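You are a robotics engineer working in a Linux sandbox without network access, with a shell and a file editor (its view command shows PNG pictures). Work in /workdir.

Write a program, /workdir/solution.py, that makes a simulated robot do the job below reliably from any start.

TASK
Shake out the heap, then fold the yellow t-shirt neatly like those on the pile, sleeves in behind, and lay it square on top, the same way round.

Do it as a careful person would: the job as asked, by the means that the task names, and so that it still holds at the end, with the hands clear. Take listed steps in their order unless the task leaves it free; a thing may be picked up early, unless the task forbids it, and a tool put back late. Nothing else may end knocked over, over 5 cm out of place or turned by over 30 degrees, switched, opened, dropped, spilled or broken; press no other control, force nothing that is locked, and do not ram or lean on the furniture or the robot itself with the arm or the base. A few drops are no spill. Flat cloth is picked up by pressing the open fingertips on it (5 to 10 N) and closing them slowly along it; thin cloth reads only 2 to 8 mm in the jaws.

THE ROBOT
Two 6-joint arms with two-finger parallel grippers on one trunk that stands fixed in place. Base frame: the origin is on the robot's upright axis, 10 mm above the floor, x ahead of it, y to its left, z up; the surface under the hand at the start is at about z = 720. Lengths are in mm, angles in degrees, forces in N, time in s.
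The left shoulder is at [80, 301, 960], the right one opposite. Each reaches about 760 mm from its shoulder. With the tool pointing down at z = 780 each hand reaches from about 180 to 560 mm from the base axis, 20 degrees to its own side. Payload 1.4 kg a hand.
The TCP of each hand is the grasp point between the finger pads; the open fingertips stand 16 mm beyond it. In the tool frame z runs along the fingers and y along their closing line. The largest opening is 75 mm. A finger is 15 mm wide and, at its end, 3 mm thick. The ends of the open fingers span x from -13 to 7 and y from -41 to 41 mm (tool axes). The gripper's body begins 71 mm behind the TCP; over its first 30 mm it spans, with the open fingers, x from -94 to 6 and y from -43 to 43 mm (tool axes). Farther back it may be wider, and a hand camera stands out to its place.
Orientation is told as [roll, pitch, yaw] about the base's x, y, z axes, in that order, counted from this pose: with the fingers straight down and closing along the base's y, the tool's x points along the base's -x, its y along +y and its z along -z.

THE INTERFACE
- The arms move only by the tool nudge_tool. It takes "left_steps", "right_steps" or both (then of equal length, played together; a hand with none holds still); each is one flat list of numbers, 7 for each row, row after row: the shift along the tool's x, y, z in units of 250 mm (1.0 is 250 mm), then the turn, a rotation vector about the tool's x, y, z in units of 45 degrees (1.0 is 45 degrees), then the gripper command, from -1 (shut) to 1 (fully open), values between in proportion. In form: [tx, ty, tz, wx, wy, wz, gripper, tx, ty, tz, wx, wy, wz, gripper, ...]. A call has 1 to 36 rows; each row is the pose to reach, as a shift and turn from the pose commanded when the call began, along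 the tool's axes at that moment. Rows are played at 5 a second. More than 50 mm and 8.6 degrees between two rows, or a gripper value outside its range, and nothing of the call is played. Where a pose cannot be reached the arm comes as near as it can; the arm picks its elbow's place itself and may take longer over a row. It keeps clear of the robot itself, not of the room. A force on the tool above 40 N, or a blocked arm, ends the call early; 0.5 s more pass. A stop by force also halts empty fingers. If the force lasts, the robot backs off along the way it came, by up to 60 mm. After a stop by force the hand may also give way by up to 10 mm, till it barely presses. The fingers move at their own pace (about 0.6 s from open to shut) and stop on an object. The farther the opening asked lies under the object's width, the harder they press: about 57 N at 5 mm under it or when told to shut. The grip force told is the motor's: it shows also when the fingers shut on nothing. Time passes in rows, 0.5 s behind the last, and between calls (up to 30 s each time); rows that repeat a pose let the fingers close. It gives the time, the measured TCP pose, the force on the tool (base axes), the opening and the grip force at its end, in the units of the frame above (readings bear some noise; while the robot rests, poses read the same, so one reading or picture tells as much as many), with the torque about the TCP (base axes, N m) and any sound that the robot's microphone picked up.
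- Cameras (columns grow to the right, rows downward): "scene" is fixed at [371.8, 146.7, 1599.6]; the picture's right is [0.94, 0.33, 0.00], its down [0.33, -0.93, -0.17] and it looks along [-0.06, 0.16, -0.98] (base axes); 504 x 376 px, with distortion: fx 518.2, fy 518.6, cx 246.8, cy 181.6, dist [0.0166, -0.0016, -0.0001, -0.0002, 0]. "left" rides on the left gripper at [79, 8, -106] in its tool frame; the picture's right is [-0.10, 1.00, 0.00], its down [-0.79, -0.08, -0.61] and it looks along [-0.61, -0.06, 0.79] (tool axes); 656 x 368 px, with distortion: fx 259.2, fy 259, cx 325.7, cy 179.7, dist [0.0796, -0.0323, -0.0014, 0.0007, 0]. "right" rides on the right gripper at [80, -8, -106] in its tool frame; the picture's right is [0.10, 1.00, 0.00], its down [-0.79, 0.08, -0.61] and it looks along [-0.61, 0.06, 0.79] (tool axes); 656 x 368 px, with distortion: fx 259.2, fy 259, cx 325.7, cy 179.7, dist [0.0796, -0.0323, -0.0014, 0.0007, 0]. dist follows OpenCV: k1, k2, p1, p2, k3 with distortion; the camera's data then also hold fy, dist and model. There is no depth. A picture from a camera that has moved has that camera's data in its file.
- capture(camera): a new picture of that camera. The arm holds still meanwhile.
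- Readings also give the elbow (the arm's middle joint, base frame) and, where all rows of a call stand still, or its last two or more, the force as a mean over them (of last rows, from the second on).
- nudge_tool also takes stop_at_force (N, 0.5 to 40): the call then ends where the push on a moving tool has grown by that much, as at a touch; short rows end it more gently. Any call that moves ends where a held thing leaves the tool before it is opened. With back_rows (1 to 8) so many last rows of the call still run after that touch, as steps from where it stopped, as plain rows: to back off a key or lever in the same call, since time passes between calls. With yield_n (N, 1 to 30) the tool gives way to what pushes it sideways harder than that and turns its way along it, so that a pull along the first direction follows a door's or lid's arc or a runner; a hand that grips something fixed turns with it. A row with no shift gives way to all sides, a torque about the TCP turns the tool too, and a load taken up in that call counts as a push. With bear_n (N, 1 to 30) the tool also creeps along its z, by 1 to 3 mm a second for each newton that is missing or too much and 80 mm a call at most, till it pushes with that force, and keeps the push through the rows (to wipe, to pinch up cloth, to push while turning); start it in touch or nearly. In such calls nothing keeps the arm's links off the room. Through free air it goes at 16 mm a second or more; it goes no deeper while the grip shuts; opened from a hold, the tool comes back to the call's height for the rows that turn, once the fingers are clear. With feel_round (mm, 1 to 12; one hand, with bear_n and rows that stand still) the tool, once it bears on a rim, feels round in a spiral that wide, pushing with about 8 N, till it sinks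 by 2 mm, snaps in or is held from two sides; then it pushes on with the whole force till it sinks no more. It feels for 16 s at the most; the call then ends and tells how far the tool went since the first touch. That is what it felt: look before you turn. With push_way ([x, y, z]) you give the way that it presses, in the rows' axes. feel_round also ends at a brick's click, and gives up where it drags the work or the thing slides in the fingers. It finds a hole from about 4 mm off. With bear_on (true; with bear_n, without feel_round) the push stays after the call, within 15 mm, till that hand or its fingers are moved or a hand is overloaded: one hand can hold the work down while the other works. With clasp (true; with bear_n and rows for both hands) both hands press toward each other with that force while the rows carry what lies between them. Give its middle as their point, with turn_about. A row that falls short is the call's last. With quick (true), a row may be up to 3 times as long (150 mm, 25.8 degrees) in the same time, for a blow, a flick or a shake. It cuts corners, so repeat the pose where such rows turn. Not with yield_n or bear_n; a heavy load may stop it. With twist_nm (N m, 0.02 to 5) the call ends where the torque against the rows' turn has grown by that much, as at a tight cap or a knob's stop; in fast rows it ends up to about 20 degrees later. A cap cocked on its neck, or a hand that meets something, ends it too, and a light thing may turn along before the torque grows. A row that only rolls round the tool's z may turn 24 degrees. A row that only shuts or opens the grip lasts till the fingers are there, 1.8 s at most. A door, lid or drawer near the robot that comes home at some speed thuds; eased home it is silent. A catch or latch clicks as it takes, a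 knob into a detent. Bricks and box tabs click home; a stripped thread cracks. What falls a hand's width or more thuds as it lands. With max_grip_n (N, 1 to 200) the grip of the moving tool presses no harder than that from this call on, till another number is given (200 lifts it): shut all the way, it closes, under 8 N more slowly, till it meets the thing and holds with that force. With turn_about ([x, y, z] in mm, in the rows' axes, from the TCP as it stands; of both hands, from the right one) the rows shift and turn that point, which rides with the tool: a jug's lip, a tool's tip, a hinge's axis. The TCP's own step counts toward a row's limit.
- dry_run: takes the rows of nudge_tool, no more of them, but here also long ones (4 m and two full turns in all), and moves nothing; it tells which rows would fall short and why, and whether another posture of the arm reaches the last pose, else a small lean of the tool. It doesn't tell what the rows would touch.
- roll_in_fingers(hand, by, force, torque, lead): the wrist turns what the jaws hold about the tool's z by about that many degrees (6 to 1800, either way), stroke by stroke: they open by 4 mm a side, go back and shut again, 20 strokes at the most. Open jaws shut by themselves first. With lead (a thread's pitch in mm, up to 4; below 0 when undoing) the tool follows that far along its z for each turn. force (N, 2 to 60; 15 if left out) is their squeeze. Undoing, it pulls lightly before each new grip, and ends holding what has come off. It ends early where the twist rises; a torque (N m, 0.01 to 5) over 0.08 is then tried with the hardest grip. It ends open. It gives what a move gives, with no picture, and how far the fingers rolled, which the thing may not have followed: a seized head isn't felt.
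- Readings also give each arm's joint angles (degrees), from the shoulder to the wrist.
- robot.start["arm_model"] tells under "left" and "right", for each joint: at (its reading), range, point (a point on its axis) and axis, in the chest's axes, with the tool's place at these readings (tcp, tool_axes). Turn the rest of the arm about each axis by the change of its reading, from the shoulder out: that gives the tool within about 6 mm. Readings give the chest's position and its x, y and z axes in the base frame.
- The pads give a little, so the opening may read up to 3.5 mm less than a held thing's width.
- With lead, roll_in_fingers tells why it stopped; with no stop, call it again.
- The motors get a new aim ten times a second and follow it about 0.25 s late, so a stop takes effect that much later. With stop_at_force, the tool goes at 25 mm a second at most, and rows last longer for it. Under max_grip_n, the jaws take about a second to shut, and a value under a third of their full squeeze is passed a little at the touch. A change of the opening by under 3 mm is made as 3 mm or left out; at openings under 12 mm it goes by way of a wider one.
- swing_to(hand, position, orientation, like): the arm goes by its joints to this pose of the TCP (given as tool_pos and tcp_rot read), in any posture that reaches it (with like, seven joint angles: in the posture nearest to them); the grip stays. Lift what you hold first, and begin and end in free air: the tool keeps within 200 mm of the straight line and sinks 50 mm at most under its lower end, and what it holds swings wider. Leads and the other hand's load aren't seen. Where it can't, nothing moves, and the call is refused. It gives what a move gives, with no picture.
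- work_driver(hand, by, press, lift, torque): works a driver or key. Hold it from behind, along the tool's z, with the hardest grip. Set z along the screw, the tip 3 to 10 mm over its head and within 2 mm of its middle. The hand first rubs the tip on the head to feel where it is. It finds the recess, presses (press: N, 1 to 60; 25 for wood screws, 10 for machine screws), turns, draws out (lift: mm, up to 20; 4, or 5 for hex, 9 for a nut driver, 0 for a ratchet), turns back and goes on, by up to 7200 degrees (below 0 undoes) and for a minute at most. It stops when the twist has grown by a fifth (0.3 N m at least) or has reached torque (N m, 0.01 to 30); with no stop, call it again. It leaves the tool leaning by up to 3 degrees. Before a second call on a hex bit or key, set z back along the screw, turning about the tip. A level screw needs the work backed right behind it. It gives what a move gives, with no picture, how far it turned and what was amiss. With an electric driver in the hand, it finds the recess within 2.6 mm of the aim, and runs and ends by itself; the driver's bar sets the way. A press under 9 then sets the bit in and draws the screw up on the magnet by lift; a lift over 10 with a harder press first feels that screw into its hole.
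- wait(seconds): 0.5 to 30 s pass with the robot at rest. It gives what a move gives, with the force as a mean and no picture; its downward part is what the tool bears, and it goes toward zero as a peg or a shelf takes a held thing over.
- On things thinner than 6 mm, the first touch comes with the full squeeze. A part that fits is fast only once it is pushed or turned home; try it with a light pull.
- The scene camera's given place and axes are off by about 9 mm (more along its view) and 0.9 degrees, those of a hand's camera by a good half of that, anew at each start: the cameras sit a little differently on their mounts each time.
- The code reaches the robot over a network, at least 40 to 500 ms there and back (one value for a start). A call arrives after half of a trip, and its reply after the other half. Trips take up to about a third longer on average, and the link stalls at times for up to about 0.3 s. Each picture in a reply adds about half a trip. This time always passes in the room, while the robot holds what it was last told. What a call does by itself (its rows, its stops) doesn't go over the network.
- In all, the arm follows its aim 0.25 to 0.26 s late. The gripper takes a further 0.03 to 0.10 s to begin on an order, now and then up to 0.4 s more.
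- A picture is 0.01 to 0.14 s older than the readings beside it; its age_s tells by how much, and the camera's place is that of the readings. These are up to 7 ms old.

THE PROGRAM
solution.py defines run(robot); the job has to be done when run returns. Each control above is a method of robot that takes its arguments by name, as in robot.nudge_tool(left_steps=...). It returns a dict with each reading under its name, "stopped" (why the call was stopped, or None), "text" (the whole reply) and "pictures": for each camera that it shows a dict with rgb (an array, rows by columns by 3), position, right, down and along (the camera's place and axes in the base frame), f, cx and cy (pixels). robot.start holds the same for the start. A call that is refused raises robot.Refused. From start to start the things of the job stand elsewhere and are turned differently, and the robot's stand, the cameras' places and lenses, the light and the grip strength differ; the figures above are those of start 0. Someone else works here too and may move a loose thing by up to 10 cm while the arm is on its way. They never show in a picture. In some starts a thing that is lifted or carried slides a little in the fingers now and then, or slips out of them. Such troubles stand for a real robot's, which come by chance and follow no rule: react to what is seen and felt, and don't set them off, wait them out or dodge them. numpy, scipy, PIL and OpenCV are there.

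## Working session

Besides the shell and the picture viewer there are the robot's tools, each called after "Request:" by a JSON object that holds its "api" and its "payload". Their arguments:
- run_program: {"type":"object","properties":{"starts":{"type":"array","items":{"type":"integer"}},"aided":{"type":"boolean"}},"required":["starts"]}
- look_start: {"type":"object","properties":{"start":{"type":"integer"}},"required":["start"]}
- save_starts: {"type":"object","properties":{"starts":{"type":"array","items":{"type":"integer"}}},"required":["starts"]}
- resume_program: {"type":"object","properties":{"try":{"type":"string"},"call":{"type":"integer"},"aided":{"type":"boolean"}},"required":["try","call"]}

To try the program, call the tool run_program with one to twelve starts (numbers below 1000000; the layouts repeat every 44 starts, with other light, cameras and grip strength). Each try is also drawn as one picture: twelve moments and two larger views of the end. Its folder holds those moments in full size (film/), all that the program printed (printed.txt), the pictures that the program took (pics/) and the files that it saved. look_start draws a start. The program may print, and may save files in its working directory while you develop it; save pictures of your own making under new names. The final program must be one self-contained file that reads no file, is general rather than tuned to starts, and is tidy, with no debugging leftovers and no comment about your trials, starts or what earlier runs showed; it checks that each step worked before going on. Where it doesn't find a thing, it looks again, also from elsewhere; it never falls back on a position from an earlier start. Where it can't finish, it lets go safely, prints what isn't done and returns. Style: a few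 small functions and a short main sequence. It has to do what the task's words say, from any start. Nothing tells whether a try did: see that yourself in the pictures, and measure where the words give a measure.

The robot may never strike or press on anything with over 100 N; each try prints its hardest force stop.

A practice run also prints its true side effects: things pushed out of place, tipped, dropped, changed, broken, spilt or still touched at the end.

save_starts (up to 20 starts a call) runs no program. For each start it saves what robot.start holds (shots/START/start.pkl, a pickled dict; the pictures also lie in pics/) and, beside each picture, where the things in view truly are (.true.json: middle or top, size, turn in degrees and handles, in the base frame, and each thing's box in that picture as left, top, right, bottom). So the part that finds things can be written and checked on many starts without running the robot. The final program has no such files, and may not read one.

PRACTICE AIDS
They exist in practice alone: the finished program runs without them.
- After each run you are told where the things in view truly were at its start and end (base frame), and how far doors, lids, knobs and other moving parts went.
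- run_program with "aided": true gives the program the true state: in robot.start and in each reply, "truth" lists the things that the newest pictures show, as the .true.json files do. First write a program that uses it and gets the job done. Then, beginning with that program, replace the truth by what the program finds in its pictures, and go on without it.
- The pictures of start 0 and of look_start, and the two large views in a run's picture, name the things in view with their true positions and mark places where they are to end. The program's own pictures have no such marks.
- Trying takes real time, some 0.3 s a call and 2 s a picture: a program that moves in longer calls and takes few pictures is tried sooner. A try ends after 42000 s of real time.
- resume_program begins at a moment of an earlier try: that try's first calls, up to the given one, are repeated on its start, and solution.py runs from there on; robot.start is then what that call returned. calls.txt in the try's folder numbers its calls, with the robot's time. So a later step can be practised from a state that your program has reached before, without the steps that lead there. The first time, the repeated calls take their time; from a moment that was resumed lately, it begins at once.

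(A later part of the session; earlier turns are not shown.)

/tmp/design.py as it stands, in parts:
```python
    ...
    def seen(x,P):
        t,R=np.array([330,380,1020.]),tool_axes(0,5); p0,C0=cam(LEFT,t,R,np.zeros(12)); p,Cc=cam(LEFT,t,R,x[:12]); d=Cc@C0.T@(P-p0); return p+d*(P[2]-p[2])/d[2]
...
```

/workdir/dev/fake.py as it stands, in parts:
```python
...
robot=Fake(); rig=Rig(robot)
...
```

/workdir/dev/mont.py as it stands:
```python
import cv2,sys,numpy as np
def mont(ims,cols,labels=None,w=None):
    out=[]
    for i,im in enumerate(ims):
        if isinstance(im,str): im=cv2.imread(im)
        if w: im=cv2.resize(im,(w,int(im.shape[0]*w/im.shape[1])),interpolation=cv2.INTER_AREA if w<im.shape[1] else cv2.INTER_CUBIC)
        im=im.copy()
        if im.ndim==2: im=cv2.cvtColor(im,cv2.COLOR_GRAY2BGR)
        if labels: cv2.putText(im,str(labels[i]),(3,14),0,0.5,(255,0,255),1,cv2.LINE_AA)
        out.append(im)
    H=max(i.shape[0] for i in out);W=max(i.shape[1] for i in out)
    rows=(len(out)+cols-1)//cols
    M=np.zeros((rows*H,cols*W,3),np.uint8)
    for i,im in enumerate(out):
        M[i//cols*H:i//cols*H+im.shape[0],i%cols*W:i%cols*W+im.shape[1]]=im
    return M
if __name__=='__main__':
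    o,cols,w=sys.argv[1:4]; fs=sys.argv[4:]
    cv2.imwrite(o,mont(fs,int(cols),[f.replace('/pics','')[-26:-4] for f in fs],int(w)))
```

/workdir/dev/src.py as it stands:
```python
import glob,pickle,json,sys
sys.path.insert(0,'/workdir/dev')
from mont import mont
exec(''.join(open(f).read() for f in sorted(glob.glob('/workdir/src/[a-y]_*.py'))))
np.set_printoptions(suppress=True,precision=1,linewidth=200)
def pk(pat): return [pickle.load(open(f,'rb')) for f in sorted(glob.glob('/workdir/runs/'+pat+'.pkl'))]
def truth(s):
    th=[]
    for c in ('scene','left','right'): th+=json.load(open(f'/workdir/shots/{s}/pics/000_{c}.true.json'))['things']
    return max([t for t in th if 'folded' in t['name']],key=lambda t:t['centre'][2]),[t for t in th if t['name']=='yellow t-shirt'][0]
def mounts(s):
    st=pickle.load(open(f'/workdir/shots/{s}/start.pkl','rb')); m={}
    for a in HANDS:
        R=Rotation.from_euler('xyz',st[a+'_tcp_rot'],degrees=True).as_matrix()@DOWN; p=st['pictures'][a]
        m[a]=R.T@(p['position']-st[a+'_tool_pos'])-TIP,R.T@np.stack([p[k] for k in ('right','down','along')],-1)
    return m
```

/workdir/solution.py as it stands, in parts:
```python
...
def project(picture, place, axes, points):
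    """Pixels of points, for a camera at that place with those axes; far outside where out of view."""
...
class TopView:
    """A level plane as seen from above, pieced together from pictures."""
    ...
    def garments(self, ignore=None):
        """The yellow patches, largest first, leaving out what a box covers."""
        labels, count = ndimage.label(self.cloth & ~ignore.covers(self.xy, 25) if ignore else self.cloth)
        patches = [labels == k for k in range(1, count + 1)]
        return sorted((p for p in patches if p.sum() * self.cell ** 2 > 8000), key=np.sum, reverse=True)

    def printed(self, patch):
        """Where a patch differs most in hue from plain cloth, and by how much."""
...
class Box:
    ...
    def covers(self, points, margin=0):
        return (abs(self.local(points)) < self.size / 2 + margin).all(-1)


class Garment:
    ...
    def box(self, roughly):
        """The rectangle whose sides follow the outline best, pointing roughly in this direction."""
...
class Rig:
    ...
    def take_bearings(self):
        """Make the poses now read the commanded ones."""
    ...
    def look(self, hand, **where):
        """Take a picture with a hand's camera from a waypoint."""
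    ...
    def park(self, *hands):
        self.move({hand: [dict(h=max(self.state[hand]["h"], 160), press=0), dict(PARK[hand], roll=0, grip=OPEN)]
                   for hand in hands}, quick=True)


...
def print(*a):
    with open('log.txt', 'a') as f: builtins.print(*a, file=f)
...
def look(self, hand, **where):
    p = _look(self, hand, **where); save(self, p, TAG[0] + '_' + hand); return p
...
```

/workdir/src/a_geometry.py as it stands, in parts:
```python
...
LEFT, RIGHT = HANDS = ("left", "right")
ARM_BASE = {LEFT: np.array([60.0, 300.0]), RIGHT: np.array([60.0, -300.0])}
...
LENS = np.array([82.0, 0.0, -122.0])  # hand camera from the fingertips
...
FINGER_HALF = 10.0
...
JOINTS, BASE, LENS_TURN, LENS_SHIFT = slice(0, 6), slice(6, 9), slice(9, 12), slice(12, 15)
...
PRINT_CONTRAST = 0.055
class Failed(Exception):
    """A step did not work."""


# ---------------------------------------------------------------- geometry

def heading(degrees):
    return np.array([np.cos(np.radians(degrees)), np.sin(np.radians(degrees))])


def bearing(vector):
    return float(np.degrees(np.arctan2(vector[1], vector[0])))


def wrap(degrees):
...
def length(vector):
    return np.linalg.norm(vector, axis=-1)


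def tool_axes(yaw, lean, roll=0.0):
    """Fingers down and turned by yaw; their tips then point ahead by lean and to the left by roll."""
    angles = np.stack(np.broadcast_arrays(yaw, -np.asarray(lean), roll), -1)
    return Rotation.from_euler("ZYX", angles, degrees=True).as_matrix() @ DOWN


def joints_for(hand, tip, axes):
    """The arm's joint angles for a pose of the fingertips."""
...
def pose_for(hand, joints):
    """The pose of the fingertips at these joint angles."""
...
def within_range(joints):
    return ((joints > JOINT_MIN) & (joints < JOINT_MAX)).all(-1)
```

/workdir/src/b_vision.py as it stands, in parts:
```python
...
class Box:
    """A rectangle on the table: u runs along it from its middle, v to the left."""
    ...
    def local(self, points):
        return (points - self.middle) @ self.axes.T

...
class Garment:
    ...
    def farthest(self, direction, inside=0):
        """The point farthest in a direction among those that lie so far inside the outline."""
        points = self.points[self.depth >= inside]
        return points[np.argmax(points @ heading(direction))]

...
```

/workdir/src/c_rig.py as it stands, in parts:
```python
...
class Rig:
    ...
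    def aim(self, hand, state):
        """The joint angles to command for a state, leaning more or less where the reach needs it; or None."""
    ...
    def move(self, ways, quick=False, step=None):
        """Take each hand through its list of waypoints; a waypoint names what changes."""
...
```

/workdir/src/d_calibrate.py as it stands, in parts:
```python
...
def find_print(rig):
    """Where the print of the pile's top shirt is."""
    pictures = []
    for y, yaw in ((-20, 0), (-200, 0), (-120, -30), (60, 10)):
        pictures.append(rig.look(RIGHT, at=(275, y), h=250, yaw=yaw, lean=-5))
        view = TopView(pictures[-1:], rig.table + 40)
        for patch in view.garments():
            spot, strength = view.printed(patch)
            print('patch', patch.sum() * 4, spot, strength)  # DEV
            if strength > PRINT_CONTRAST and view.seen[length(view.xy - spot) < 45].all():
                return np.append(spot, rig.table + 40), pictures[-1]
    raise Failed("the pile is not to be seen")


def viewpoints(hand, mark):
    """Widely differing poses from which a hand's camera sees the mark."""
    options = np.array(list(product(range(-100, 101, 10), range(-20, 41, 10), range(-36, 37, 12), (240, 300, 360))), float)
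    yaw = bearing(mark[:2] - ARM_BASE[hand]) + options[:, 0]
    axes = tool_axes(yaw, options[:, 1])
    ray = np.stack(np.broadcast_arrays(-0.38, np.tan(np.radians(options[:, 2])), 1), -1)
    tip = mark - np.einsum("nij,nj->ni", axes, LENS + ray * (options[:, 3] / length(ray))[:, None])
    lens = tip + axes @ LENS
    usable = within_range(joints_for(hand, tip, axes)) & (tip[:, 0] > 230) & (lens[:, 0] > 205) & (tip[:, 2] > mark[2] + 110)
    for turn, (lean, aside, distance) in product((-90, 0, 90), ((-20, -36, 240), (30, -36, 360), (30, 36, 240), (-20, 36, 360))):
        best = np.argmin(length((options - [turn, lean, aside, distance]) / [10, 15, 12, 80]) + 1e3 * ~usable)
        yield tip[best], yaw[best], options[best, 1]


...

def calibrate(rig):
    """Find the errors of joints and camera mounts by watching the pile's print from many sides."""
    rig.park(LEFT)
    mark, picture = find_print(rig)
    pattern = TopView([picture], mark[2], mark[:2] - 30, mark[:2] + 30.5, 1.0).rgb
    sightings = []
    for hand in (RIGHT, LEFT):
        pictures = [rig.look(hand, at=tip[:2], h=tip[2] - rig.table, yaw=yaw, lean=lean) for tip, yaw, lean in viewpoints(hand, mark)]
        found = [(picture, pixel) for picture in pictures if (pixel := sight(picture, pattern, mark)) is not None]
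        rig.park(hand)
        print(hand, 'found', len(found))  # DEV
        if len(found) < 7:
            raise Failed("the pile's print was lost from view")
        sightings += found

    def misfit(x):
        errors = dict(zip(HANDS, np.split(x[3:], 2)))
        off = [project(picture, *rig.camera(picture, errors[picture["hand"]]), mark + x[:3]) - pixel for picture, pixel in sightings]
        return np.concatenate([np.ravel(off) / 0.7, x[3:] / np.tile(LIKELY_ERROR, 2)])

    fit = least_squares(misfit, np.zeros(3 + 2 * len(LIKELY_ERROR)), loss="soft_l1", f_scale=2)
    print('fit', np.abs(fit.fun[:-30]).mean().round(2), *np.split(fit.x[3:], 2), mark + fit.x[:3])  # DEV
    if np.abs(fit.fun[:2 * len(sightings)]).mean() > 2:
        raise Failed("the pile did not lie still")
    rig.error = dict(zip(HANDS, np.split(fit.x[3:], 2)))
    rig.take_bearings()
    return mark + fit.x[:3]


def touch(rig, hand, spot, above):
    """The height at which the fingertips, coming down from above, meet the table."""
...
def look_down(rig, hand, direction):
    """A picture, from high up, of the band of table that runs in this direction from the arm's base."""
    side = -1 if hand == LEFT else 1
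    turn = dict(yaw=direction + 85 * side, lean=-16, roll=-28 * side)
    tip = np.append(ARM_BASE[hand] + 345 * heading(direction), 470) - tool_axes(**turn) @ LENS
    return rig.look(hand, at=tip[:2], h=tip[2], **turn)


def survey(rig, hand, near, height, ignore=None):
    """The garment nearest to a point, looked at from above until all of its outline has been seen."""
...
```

View /workdir/view/a.png

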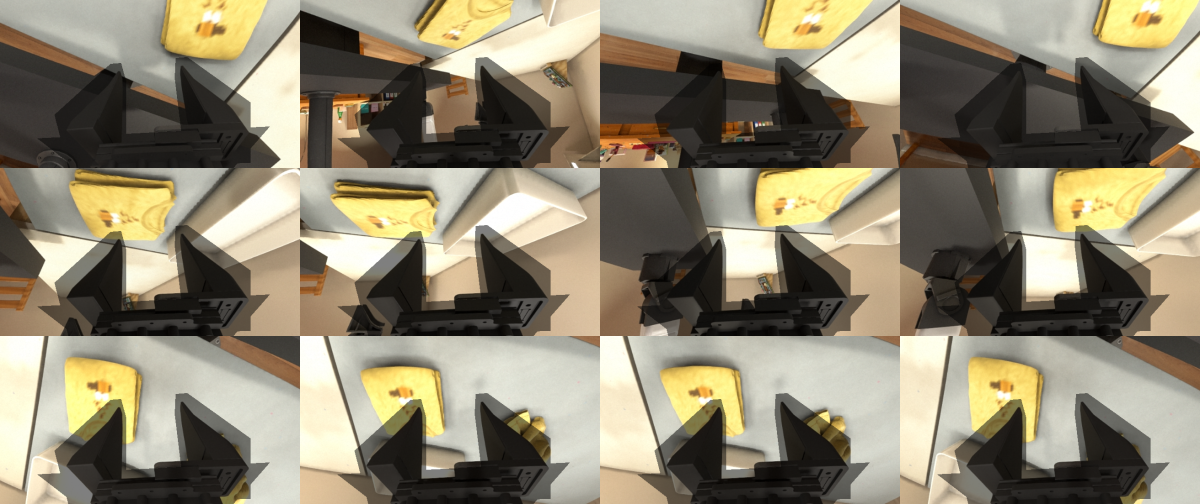

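```bash
cd /workdir; python3 - <<'E'
c='/workdir/src/d_calibrate.py'
s=open(c).read()
a=s.index('def viewpoints'); b=s.index('def calibrate')
s=s[:a]+'''def viewpoints(rig, hand, mark):
    """Widely differing waypoints from which a hand's camera sees the mark."""
    options = np.array(list(product(range(-100, 101, 10), range(-20, 41, 10), range(-30, 31, 15),
                                    range(-36, 37, 12), (240, 300, 360))), float)
    turn, lean, roll, aside, distance = options.T
    yaw = bearing(mark[:2] - ARM_BASE[hand]) + turn
    axes = tool_axes(yaw, lean, roll)
    ray = np.stack(np.broadcast_arrays(-0.36, np.tan(np.radians(aside)), 1), -1)
    lens = mark - np.einsum("nij,nj->ni", axes, ray * (distance / length(ray))[:, None])
    tip = lens - axes @ LENS
    usable = (within_range(joints_for(hand, tip, axes)) & within_range(joints_for(hand, tip + [0, 0, FINGER_HALF], axes))
              & (tip[:, 0] > 235) & (lens[:, 0] > 210) & (tip[:, 2] > mark[2] + 110) & (lens[:, 2] > mark[2] + 0.65 * distance))
    for wish_turn, wish in product((-90, 0, 90), ((-20, 0, -36, 240), (30, 0, -36, 360), (30, 0, 36, 240), (-20, 0, 36, 360))):
        k = np.argmin(length((options - [wish_turn, *wish]) / [10, 15, 40, 12, 80]) + 1e3 * ~usable)
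        yield dict(at=tip[k, :2], h=tip[k, 2] - rig.table, yaw=yaw[k], lean=lean[k], roll=roll[k])


def sight(picture, pattern, mark):
    """The pixel at which a picture shows the pattern that lies near the mark, or None."""
    view = TopView([picture], mark[2], mark[:2] - 120, mark[:2] + 120, 1.0)
    if not view.cloth.any():
        return None
    view.rgb[~view.seen] = np.median(view.rgb[view.cloth], 0)
    match = cv2.matchTemplate(view.rgb, pattern, cv2.TM_CCOEFF_NORMED)
    middle = view.xy[np.unravel_index(match.argmax(), match.shape)] + (np.array(pattern.shape[:2]) - 1) / 2
    if match.max() < 0.7 or not view.seen[length(view.xy - middle) < 18].all():
        return None
    return project(picture, picture["place"], picture["axes"], np.append(middle, mark[2]))


'''+s[b:]
s=s.replace("[rig.look(hand, at=tip[:2], h=tip[2] - rig.table, yaw=yaw, lean=lean) for tip, yaw, lean in viewpoints(hand, mark)]","[rig.look(hand, **where) for where in viewpoints(rig, hand, mark)]")
s+='''
def find_pile(rig, near, height):
    """The top shirt of the pile as a box that points toward its collar."""
    pile = survey(rig, RIGHT, near, height)
    return pile.box(bearing(pile.points.mean(0) - pile.mark))


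def bare_spot(wish, shirt, pile):
    """The spot nearest to the wished one where nothing lies on the table."""
    spots = np.array(list(product(range(250, 460, 10), range(0, 650, 10))), float)
    free = (length(spots[:, None] - shirt.points[::20]).min(1) > 55) & ~pile.covers(spots, 70)
    return spots[np.argmin(length(spots - wish) + 1e4 * ~free)]


def prepare(rig):
    """Calibrate the arms, feel for the table, and find the pile and the heap."""
    mark = persist(3, calibrate, rig)
    pile = find_pile(rig, mark[:2], mark[2] - rig.table - 8)
    rig.park(RIGHT)
    heap = survey(rig, LEFT, WORK_MIDDLE, 4, pile)
    table = touch(rig, LEFT, bare_spot((430, 550), heap, pile), mark[2] - rig.table - 20)
    rig.park(LEFT)
    rig.error[RIGHT][BASE][2] += table - touch(rig, RIGHT, bare_spot((260, 220), heap, pile), table + 14)
    rig.table += table
    rig.take_bearings()
    rig.park(RIGHT)
    return pile, mark[2] - rig.table

'''
open(c,'w').write(s)
g='/workdir/src/a_geometry.py'; s=open(g).read()
s=s.replace('PRINT_CONTRAST','WORK_MIDDLE = np.array([440.0, 380.0])\nPRINT_CONTRAST').replace('''    """A step did not work."""

''','''    """A step did not work."""


def persist(tries, step, *args):
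    """Repeat a step until it works, but only so often."""
    for _ in range(tries - 1):
        try:
            return step(*args)
        except Failed as failure:
            print("trying again:", failure)
    return step(*args)

''')
open(g,'w').write(s)
E
python3 - <<'E'
exec(open('/workdir/dev/src.py').read())
pile,_=truth(3); c=np.array(pile['centre'])+[*(-42*heading(pile['yaw']+90)),9]
P=pk('034_start3/*cal_*'); p=P[0]; v=TopView([p],c[2]); spot=max((v.printed(g) for g in v.garments()),key=lambda t:t[1])[0]
pat=TopView([p],c[2],spot-30,spot+30.5,1.).rgb
print([sight(p,pat,c) is not None for p in P if p['hand']==LEFT])
E
sed -n '/^def run/,$p;/^def main/,$p' runs/009_start2/solution.py | head -40; grep -n -A6 'def air' runs/006_start2/solution.py;  grep -n -A12 'def reach' runs/006_start2/solution.py
```

```text
[True, True, True, True, True, False, True, True, True, False, False, True]
def run(robot):
    b=Bot(robot,733); c=b.own
    pr,pl=c[0]+[18,14,0],c[1]+[18,-14,0]
    b.move({'left':pinch(pl,20,42),'right':pinch(pr,60,42)})
    d=np.linalg.norm(pl-pr)+5
    def pair(pts,**kw):
        b.move({'left':[W([x,y+d],h,20,l) for x,y,h,l in pts],'right':[W([x,y],h,55,l) for x,y,h,l in pts]},**kw)
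    pair([(380,230,250,50),(290,220,490,75)])
    b.snap('hang','left','right')
    pair([(422,200,480,80),(554,180,485,85),(555,180,490,85),(548,180,361,75),(510,190,233,60),(458,205,123,45),(382,220,54,30),(310,235,20,25),(280,240,10,25)],quick=True,step=145)
    b.move({a:[W(g=35,h=12,n=2),W(b.at[a][:2]+[-20,0],30),W(h=80)] for a in SIDES})
    park(b); b.snap('laid','scene','right')
161:def air(a,p,yaw=None,least=0): return (np.array(p,float),reach(a,p,yaw,least),None)
162-def park(b):
163-    b.both([([150,640,930],attitude(70,10),None)],[([250,-60,1000],attitude(55,25),None)])
164-def run(robot):
165-    b=Bot(robot); b.cap('scene'); c=np.array(b.shirt['own_corners']); zt=b.zt=c[0,2]-2
166-    v=int(b.shirt['centre'][0]+b.shirt['centre'][1])
167-    V={746:0,728:1,608:2,637:3,723:4,700:5,720:6,671:7,691:8,626:9,709:10,705:11}.get(v,0)
66:def reach(side, p, yaw=None, least=0, m=4):
67-    p = np.asarray(p, float)
68-    az = bearing(p[:2] - BASE[side]); yaw = az if yaw is None else yaw
69-    for lean in range(least, 100, 2):
70-        R = attitude(yaw, lean, az)
71-        q = joints(side, p, R)
72-        if margin(side, p, R) > m and q[2] > 32: return R
73-    print('cannot reach', side, p); return attitude(yaw, 70, az)
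74-
75-class Bot:
76-    def __init__(s, robot):
77-        s.robot = robot; s.r = robot.start; s.cmd = {}; s.grip = {}; s.n = 0; s.t0 = time.time(); s.log = []
78-        for a in SIDES:
```

```bash
cd /workdir; python3 - <<'E'
g='/workdir/src/a_geometry.py'; s=open(g).read()
s=s.replace('PRINT_CONTRAST','''HANDOVER = np.array([275.0, 245.0])  # where both hands can pick up cloth
# Half the outline of the spread shirt: along it from the hem, and across from its middle line.
HALF_SHIRT = np.array([(0, 157), (242, 157), (237, 198), (315, 235), (388, 133), (425, 57), (412, 0)], float)
PRINT_CONTRAST''')
open(g,'w').write(s)
f='/workdir/src/b_vision.py'; s=open(f).read()
s+='''    def as_spread(self):
        """The place of a spread shirt that fits the outline best (a box at the hem's middle), and their overlap."""
        shape = np.vstack([HALF_SHIRT, HALF_SHIRT[::-1] * [1, -1]]).astype(np.float32)

        def inside_by(x, points):
            return np.array([cv2.pointPolygonTest(shape, tuple(p), True) for p in Box(x[:2], x[2]).local(points)])

        guess = [*self.points.mean(0) - [210, 0], 0]
        x = least_squares(inside_by, guess, args=(self.outline[::4],), loss="cauchy", f_scale=6, diff_step=None,
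                          jac=lambda x, p: np.transpose([inside_by(x + d, p) - inside_by(x - d, p) for d in np.eye(3) / 2])).x
        shared = self.area * np.mean(inside_by(x, self.points[::7]) > 0)
        return Box(x[:2], x[2]), shared / (self.area + cv2.contourArea(shape) - shared)

'''.replace(" diff_step=None,","")
open(f,'w').write(s)
f='/workdir/src/c_rig.py'; s=open(f).read()
s+='''    def holds(self, hand):
        return self.reading[hand + "_gripper_width"] > 0.7

'''
open(f,'w').write(s)
E
cat > src/e_spread.py <<'E'

# ---------------------------------------------------------------- handling cloth

def pinch(rig, grips, opening, force, clear=70):
    """Pick up cloth at each hand's waypoint; where nothing is caught, try a little farther in."""
    rig.move({hand: [dict(h=max(rig.state[hand]["h"], clear)), {"roll": 0, **grip, "h": clear, "grip": opening}, dict(h=45)]
              for hand, grip in grips.items()}, quick=True)
    for farther in (0, 8, 16):
        rig.move({hand: [dict(at=grip["at"] + farther * heading(grip["inward"]), h=25, grip=opening, rows=2), dict(h=7),
                         dict(h=1, press=0.6 * force), dict(press=force), dict(grip=0, press=1.3 * force, rows=5),
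                         dict(press=force, rows=2), dict(h=10, press=0)] for hand, grip in grips.items()})
        grips = {hand: grip for hand, grip in grips.items() if not rig.holds(hand)}
        if not grips:
            return
        opening, force = opening + 5, force + 1.5
    raise Failed("the cloth was not caught")


def carry(rig, ways, **how):
    """Move with cloth in the hands and make sure that it is still there."""
    rig.move(ways, **how)
    if not all(rig.holds(hand) for hand in ways):
        raise Failed("the cloth slipped out")


def abreast(span, way):
    """Waypoints for both hands side by side, from the right hand's (x, y, h, lean)."""
    return {LEFT: [dict(at=(x, y + span), h=h, yaw=20, lean=lean) for x, y, h, lean in way],
            RIGHT: [dict(at=(x, y), h=h, yaw=58, lean=lean) for x, y, h, lean in way]}


def let_go(rig, hands, away):
    rig.move({hand: [dict(grip=35, h=rig.state[hand]["h"] + 2, rows=2),
                     dict(at=rig.state[hand]["at"] + away, h=rig.state[hand]["h"] + 20),
                     dict(h=rig.state[hand]["h"] + 60)] for hand in hands})


def grip_at(hand, spot, inward, lean=20):
    return dict(at=spot, inward=inward, yaw=bearing(spot - ARM_BASE[hand]), lean=lean)


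def can_pick(rig, hand, spot, pile):
    """Whether a hand reaches a spot on the table with its camera clear of the table and the pile."""
    joints = rig.aim(hand, dict(grip_at(hand, spot, 0), h=0, roll=0, press=0))
    if joints is None or spot[0] < 225:
        return False
    tip, axes = pose_for(hand, joints)
    lens = tip + axes @ LENS
    return lens[2] - rig.table > (68 if pile.covers(lens[:2], 35) else 42)


def hand_over(rig, grip):
    """Draw a corner to where the right hand can take it."""
    pinch(rig, {LEFT: dict(grip, yaw=bearing(grip["at"] - ARM_BASE[LEFT]), lean=0)}, 28, 4, clear=150)
    high = np.clip(length(grip["at"] - HANDOVER) / 3, 20, 130)
    carry(rig, {LEFT: [dict(at=(grip["at"] + HANDOVER) / 2, h=high), dict(at=HANDOVER, h=14, yaw=35, lean=0)]})
    let_go(rig, [LEFT], (0, 0))


# ---------------------------------------------------------------- spreading the shirt

def ends(shirt):
    """Grips for the two corners that lie farthest apart: the one nearer to the right arm comes first."""
    hull = cv2.convexHull(shirt.outline.astype(np.float32))[:, 0]
    a, b = np.unravel_index(length(hull[:, None] - hull).argmax(), (len(hull),) * 2)
    near, far = sorted(hull[[a, b]], key=lambda p: length(p - ARM_BASE[RIGHT]))
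    along = bearing(far - near)
    return (grip_at(RIGHT, shirt.farthest(along + 180, 12), along),
            grip_at(LEFT, shirt.farthest(along, 12), along + 180))


def shake_out(rig, right, left):
    """Lift the shirt by its cuffs, shake it and lay it down with its hem toward the robot."""
    pinch(rig, {LEFT: left, RIGHT: right}, 28, 4, clear=150)
    span = 2 * HALF_SHIRT[:, 1].max() - 10
    carry(rig, {hand: [dict(h=150)] + way for hand, way in abreast(span - 100, [(420, 180, 430, 60)]).items()})
    carry(rig, abreast(span, [(420, 180, 430, 60)]), step=25)
    carry(rig, abreast(span, [(480, 180, 480, 72), (380, 180, 400, 52)] * 3 + [(420, 180, 430, 60)]), quick=True, step=140)
    carry(rig, abreast(span, [(250, 225, 400, 50), (245, 225, 310, 40), (390, 220, 160, 40), (530, 215, 85, 40)]), step=38)
    let_go(rig, HANDS, (0, 0))


def turn_over(rig, shirt, pile):
    """Shake the shirt out again with each cuff in the other hand."""
    hand_over(rig, grip_at(LEFT, shirt.farthest(65, 12), -115))
    shirt = survey(rig, LEFT, HANDOVER + [150, 50], 4, pile)
    shake_out(rig, grip_at(RIGHT, shirt.farthest(-140, 12), 40), grip_at(LEFT, shirt.farthest(-50, 12), 130))


def fling(rig, right, left):
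    """Take the shirt by the corners of its hem and fling it out flat."""
    pinch(rig, {LEFT: left, RIGHT: right}, 36, 4.5)
    span = length(rig.state[LEFT]["at"] - rig.state[RIGHT]["at"]) + 5
    carry(rig, abreast(span, [(370, 260, 250, 50), (260, 270, 490, 75)]))
    carry(rig, abreast(span, [(388, 260, 480, 80), (518, 245, 485, 85), (520, 245, 490, 85), (514, 245, 361, 75),
                              (480, 252, 233, 60), (432, 262, 123, 45), (362, 272, 54, 35), (295, 280, 20, 30),
                              (268, 282, 10, 28)]), quick=True, step=145)
    let_go(rig, HANDS, (-20, 0))


def spread_step(rig, shirt, pile):
    """Do what brings the shirt nearer to lying flat on its face, hem toward the robot."""
    right, left = grip_at(RIGHT, shirt.farthest(-135, 20), 45), grip_at(LEFT, shirt.farthest(135, 20), -45)
    hem = left["at"] - right["at"]
    opened = shirt.area > 80000 and 235 < length(hem) < 310 and abs(bearing(hem) - 90) < 25
    print('opened', opened, round(length(hem)), round(bearing(hem)))  # DEV
    if not opened:
        right, left = ends(shirt)
    if opened and shirt.face_up:
        turn_over(rig, shirt, pile)
    elif not can_pick(rig, RIGHT, right["at"], pile):
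        hand_over(rig, right)
    elif opened:
        fling(rig, right, dict(left, yaw=20, lean=0))
    else:
        shake_out(rig, right, left)

E
python3 dev/fake.py <<'E'
rig.park(RIGHT); look_down(rig,LEFT,0)
shake_out(rig,grip_at(RIGHT,np.array([338,255.]),25),grip_at(LEFT,np.array([530,365.]),205))
rig.park(RIGHT); look_down(rig,LEFT,0); print('swap')
hand_over(rig,grip_at(LEFT,np.array([540,680.]),205)); look_down(rig,LEFT,0)
shake_out(rig,grip_at(RIGHT,np.array([265,235.]),25),grip_at(LEFT,np.array([530,215.]),205))
rig.park(RIGHT); look_down(rig,LEFT,30); print('fling')
fling(rig,grip_at(RIGHT,np.array([300,300.]),25),dict(grip_at(LEFT,np.array([300,580.]),205),yaw=20,lean=0)); print(robot.t)
E
```

```text
rows 6 gap 193@0 camh 348 camx 999 r [ 284. -480.  987.] lean -0..10
rows 6 gap 451@3 camh 378 camx 999 l [ 459.  254. 1091.] lean -16..-3
rows 9 gap 48@7 camh 112 camx 276 l [522. 364. 792.] lean -16..20 r [333. 245. 792.] lean 10..36
rows 13 gap 73@0 camh 49 camx 273 l [522. 364. 757.] lean 17..20 r [333. 246. 757.] lean 26..30
rows 12 gap 48@3 camh 112 camx 276 l [ 406.  535. 1174.] lean 20..60 r [ 412.  167. 1173.] lean 31..65
rows 5 gap 257@1 camh 416 camx 999 l [ 406.  635. 1174.] lean 60..60 r [ 412.  167. 1173.] lean 65..65
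rows 7 gap 241@1 camh 406 camx 999 l [ 406.  635. 1174.] lean 52..72 r [ 412.  167. 1173.] lean 57..80
rows 19 gap 132@7 camh 106 camx 343 l [518. 671. 832.] lean 40..58 r [522. 203. 831.] lean 40..62
rows 4 gap 302@3 camh 107 camx 452 l [518. 671. 892.] lean 40..40 r [522. 203. 890.] lean 51..54
rows 8 gap 299@0 camh 171 camx 999 r [ 284. -480.  987.] lean 10..55
rows 7 gap 454@6 camh 246 camx 999 l [ 459.  254. 1091.] lean -16..31
swap
rows 8 gap 454@0 camh 117 camx 999 l [532. 674. 792.] lean -16..34
rows 13 gap 702@0 camh 54 camx 999 l [532. 674. 757.] lean 24..28
rows 14 gap 476@13 camh 115 camx 208 l [273. 243. 760.] lean -0..21
rows 4 gap 476@1 camh 137 camx 208 l [273. 243. 820.] lean -0..-0
rows 7 gap 444@4 camh 245 camx 236 l [ 459.  254. 1091.] lean -16..-3
rows 9 gap -16@7 camh 135 camx 219 l [522. 216. 792.] lean -16..20 r [262. 227. 792.] lean 10..26
rows 13 gap 26@0 camh 73 camx 219 l [522. 216. 757.] lean 17..20 r [262. 227. 757.] lean 16..20
rows 14 gap -16@3 camh 135 camx 219 l [ 406.  535. 1174.] lean 20..60 r [ 412.  167. 1173.] lean 20..65
rows 5 gap 257@1 camh 416 camx 999 l [ 406.  635. 1174.] lean 60..60 r [ 412.  167. 1173.] lean 65..65
rows 7 gap 241@1 camh 406 camx 999 l [ 406.  635. 1174.] lean 52..72 r [ 412.  167. 1173.] lean 57..80
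rows 19 gap 132@7 camh 106 camx 343 l [518. 671. 832.] lean 40..58 r [522. 203. 831.] lean 40..62
rows 4 gap 302@3 camh 107 camx 452 l [518. 671. 892.] lean 40..40 r [522. 203. 890.] lean 51..54
rows 8 gap 299@0 camh 171 camx 999 r [ 284. -480.  987.] lean 10..55
rows 6 gap 500@4 camh 256 camx 999 l [ 428.  460. 1091.] lean -16..29
fling
rows 10 gap 139@8 camh 99 camx 213 l [297. 579. 791.] lean -16..-0 r [296. 289. 792.] lean 10..37
rows 13 gap 155@0 camh 30 camx 242 l [297. 579. 756.] lean -2..-0 r [296. 289. 757.] lean 31..36
rows 13 gap 83@12 camh 100 camx 255 l [ 245.  549. 1231.] lean 7..75 r [ 251.  256. 1230.] lean 36..77
rows 9 gap 160@8 camh 80 camx 198 l [258. 564. 757.] lean 28..85 r [262. 273. 757.] lean 30..82
rows 4 gap 143@3 camh 81 camx 178 l [238. 564. 817.] lean 28..28 r [242. 273. 817.] lean 29..30
76.2
```

```bash
cd /workdir; ls; ls src dev; wc -l src/*
```

```text
__pycache__
dev
pics
runs
shots
solution.py
src
start0
view
dev:
balls.npy
cal2.py
cal3.py
caldata.pkl
calfit.py
chain.py
colfit.py
fake.py
hooks.py
last.sh
lib.py
mk.sh
mk2.sh
mont.py
show.py
show.sh
src.py
tops.py
truth.py
vis.py

src:
a_geometry.py
b_vision.py
c_rig.py
d_calibrate.py
e_spread.py
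  102 src/a_geometry.py
  123 src/b_vision.py
  143 src/c_rig.py
  143 src/d_calibrate.py
  117 src/e_spread.py
  628 total
```

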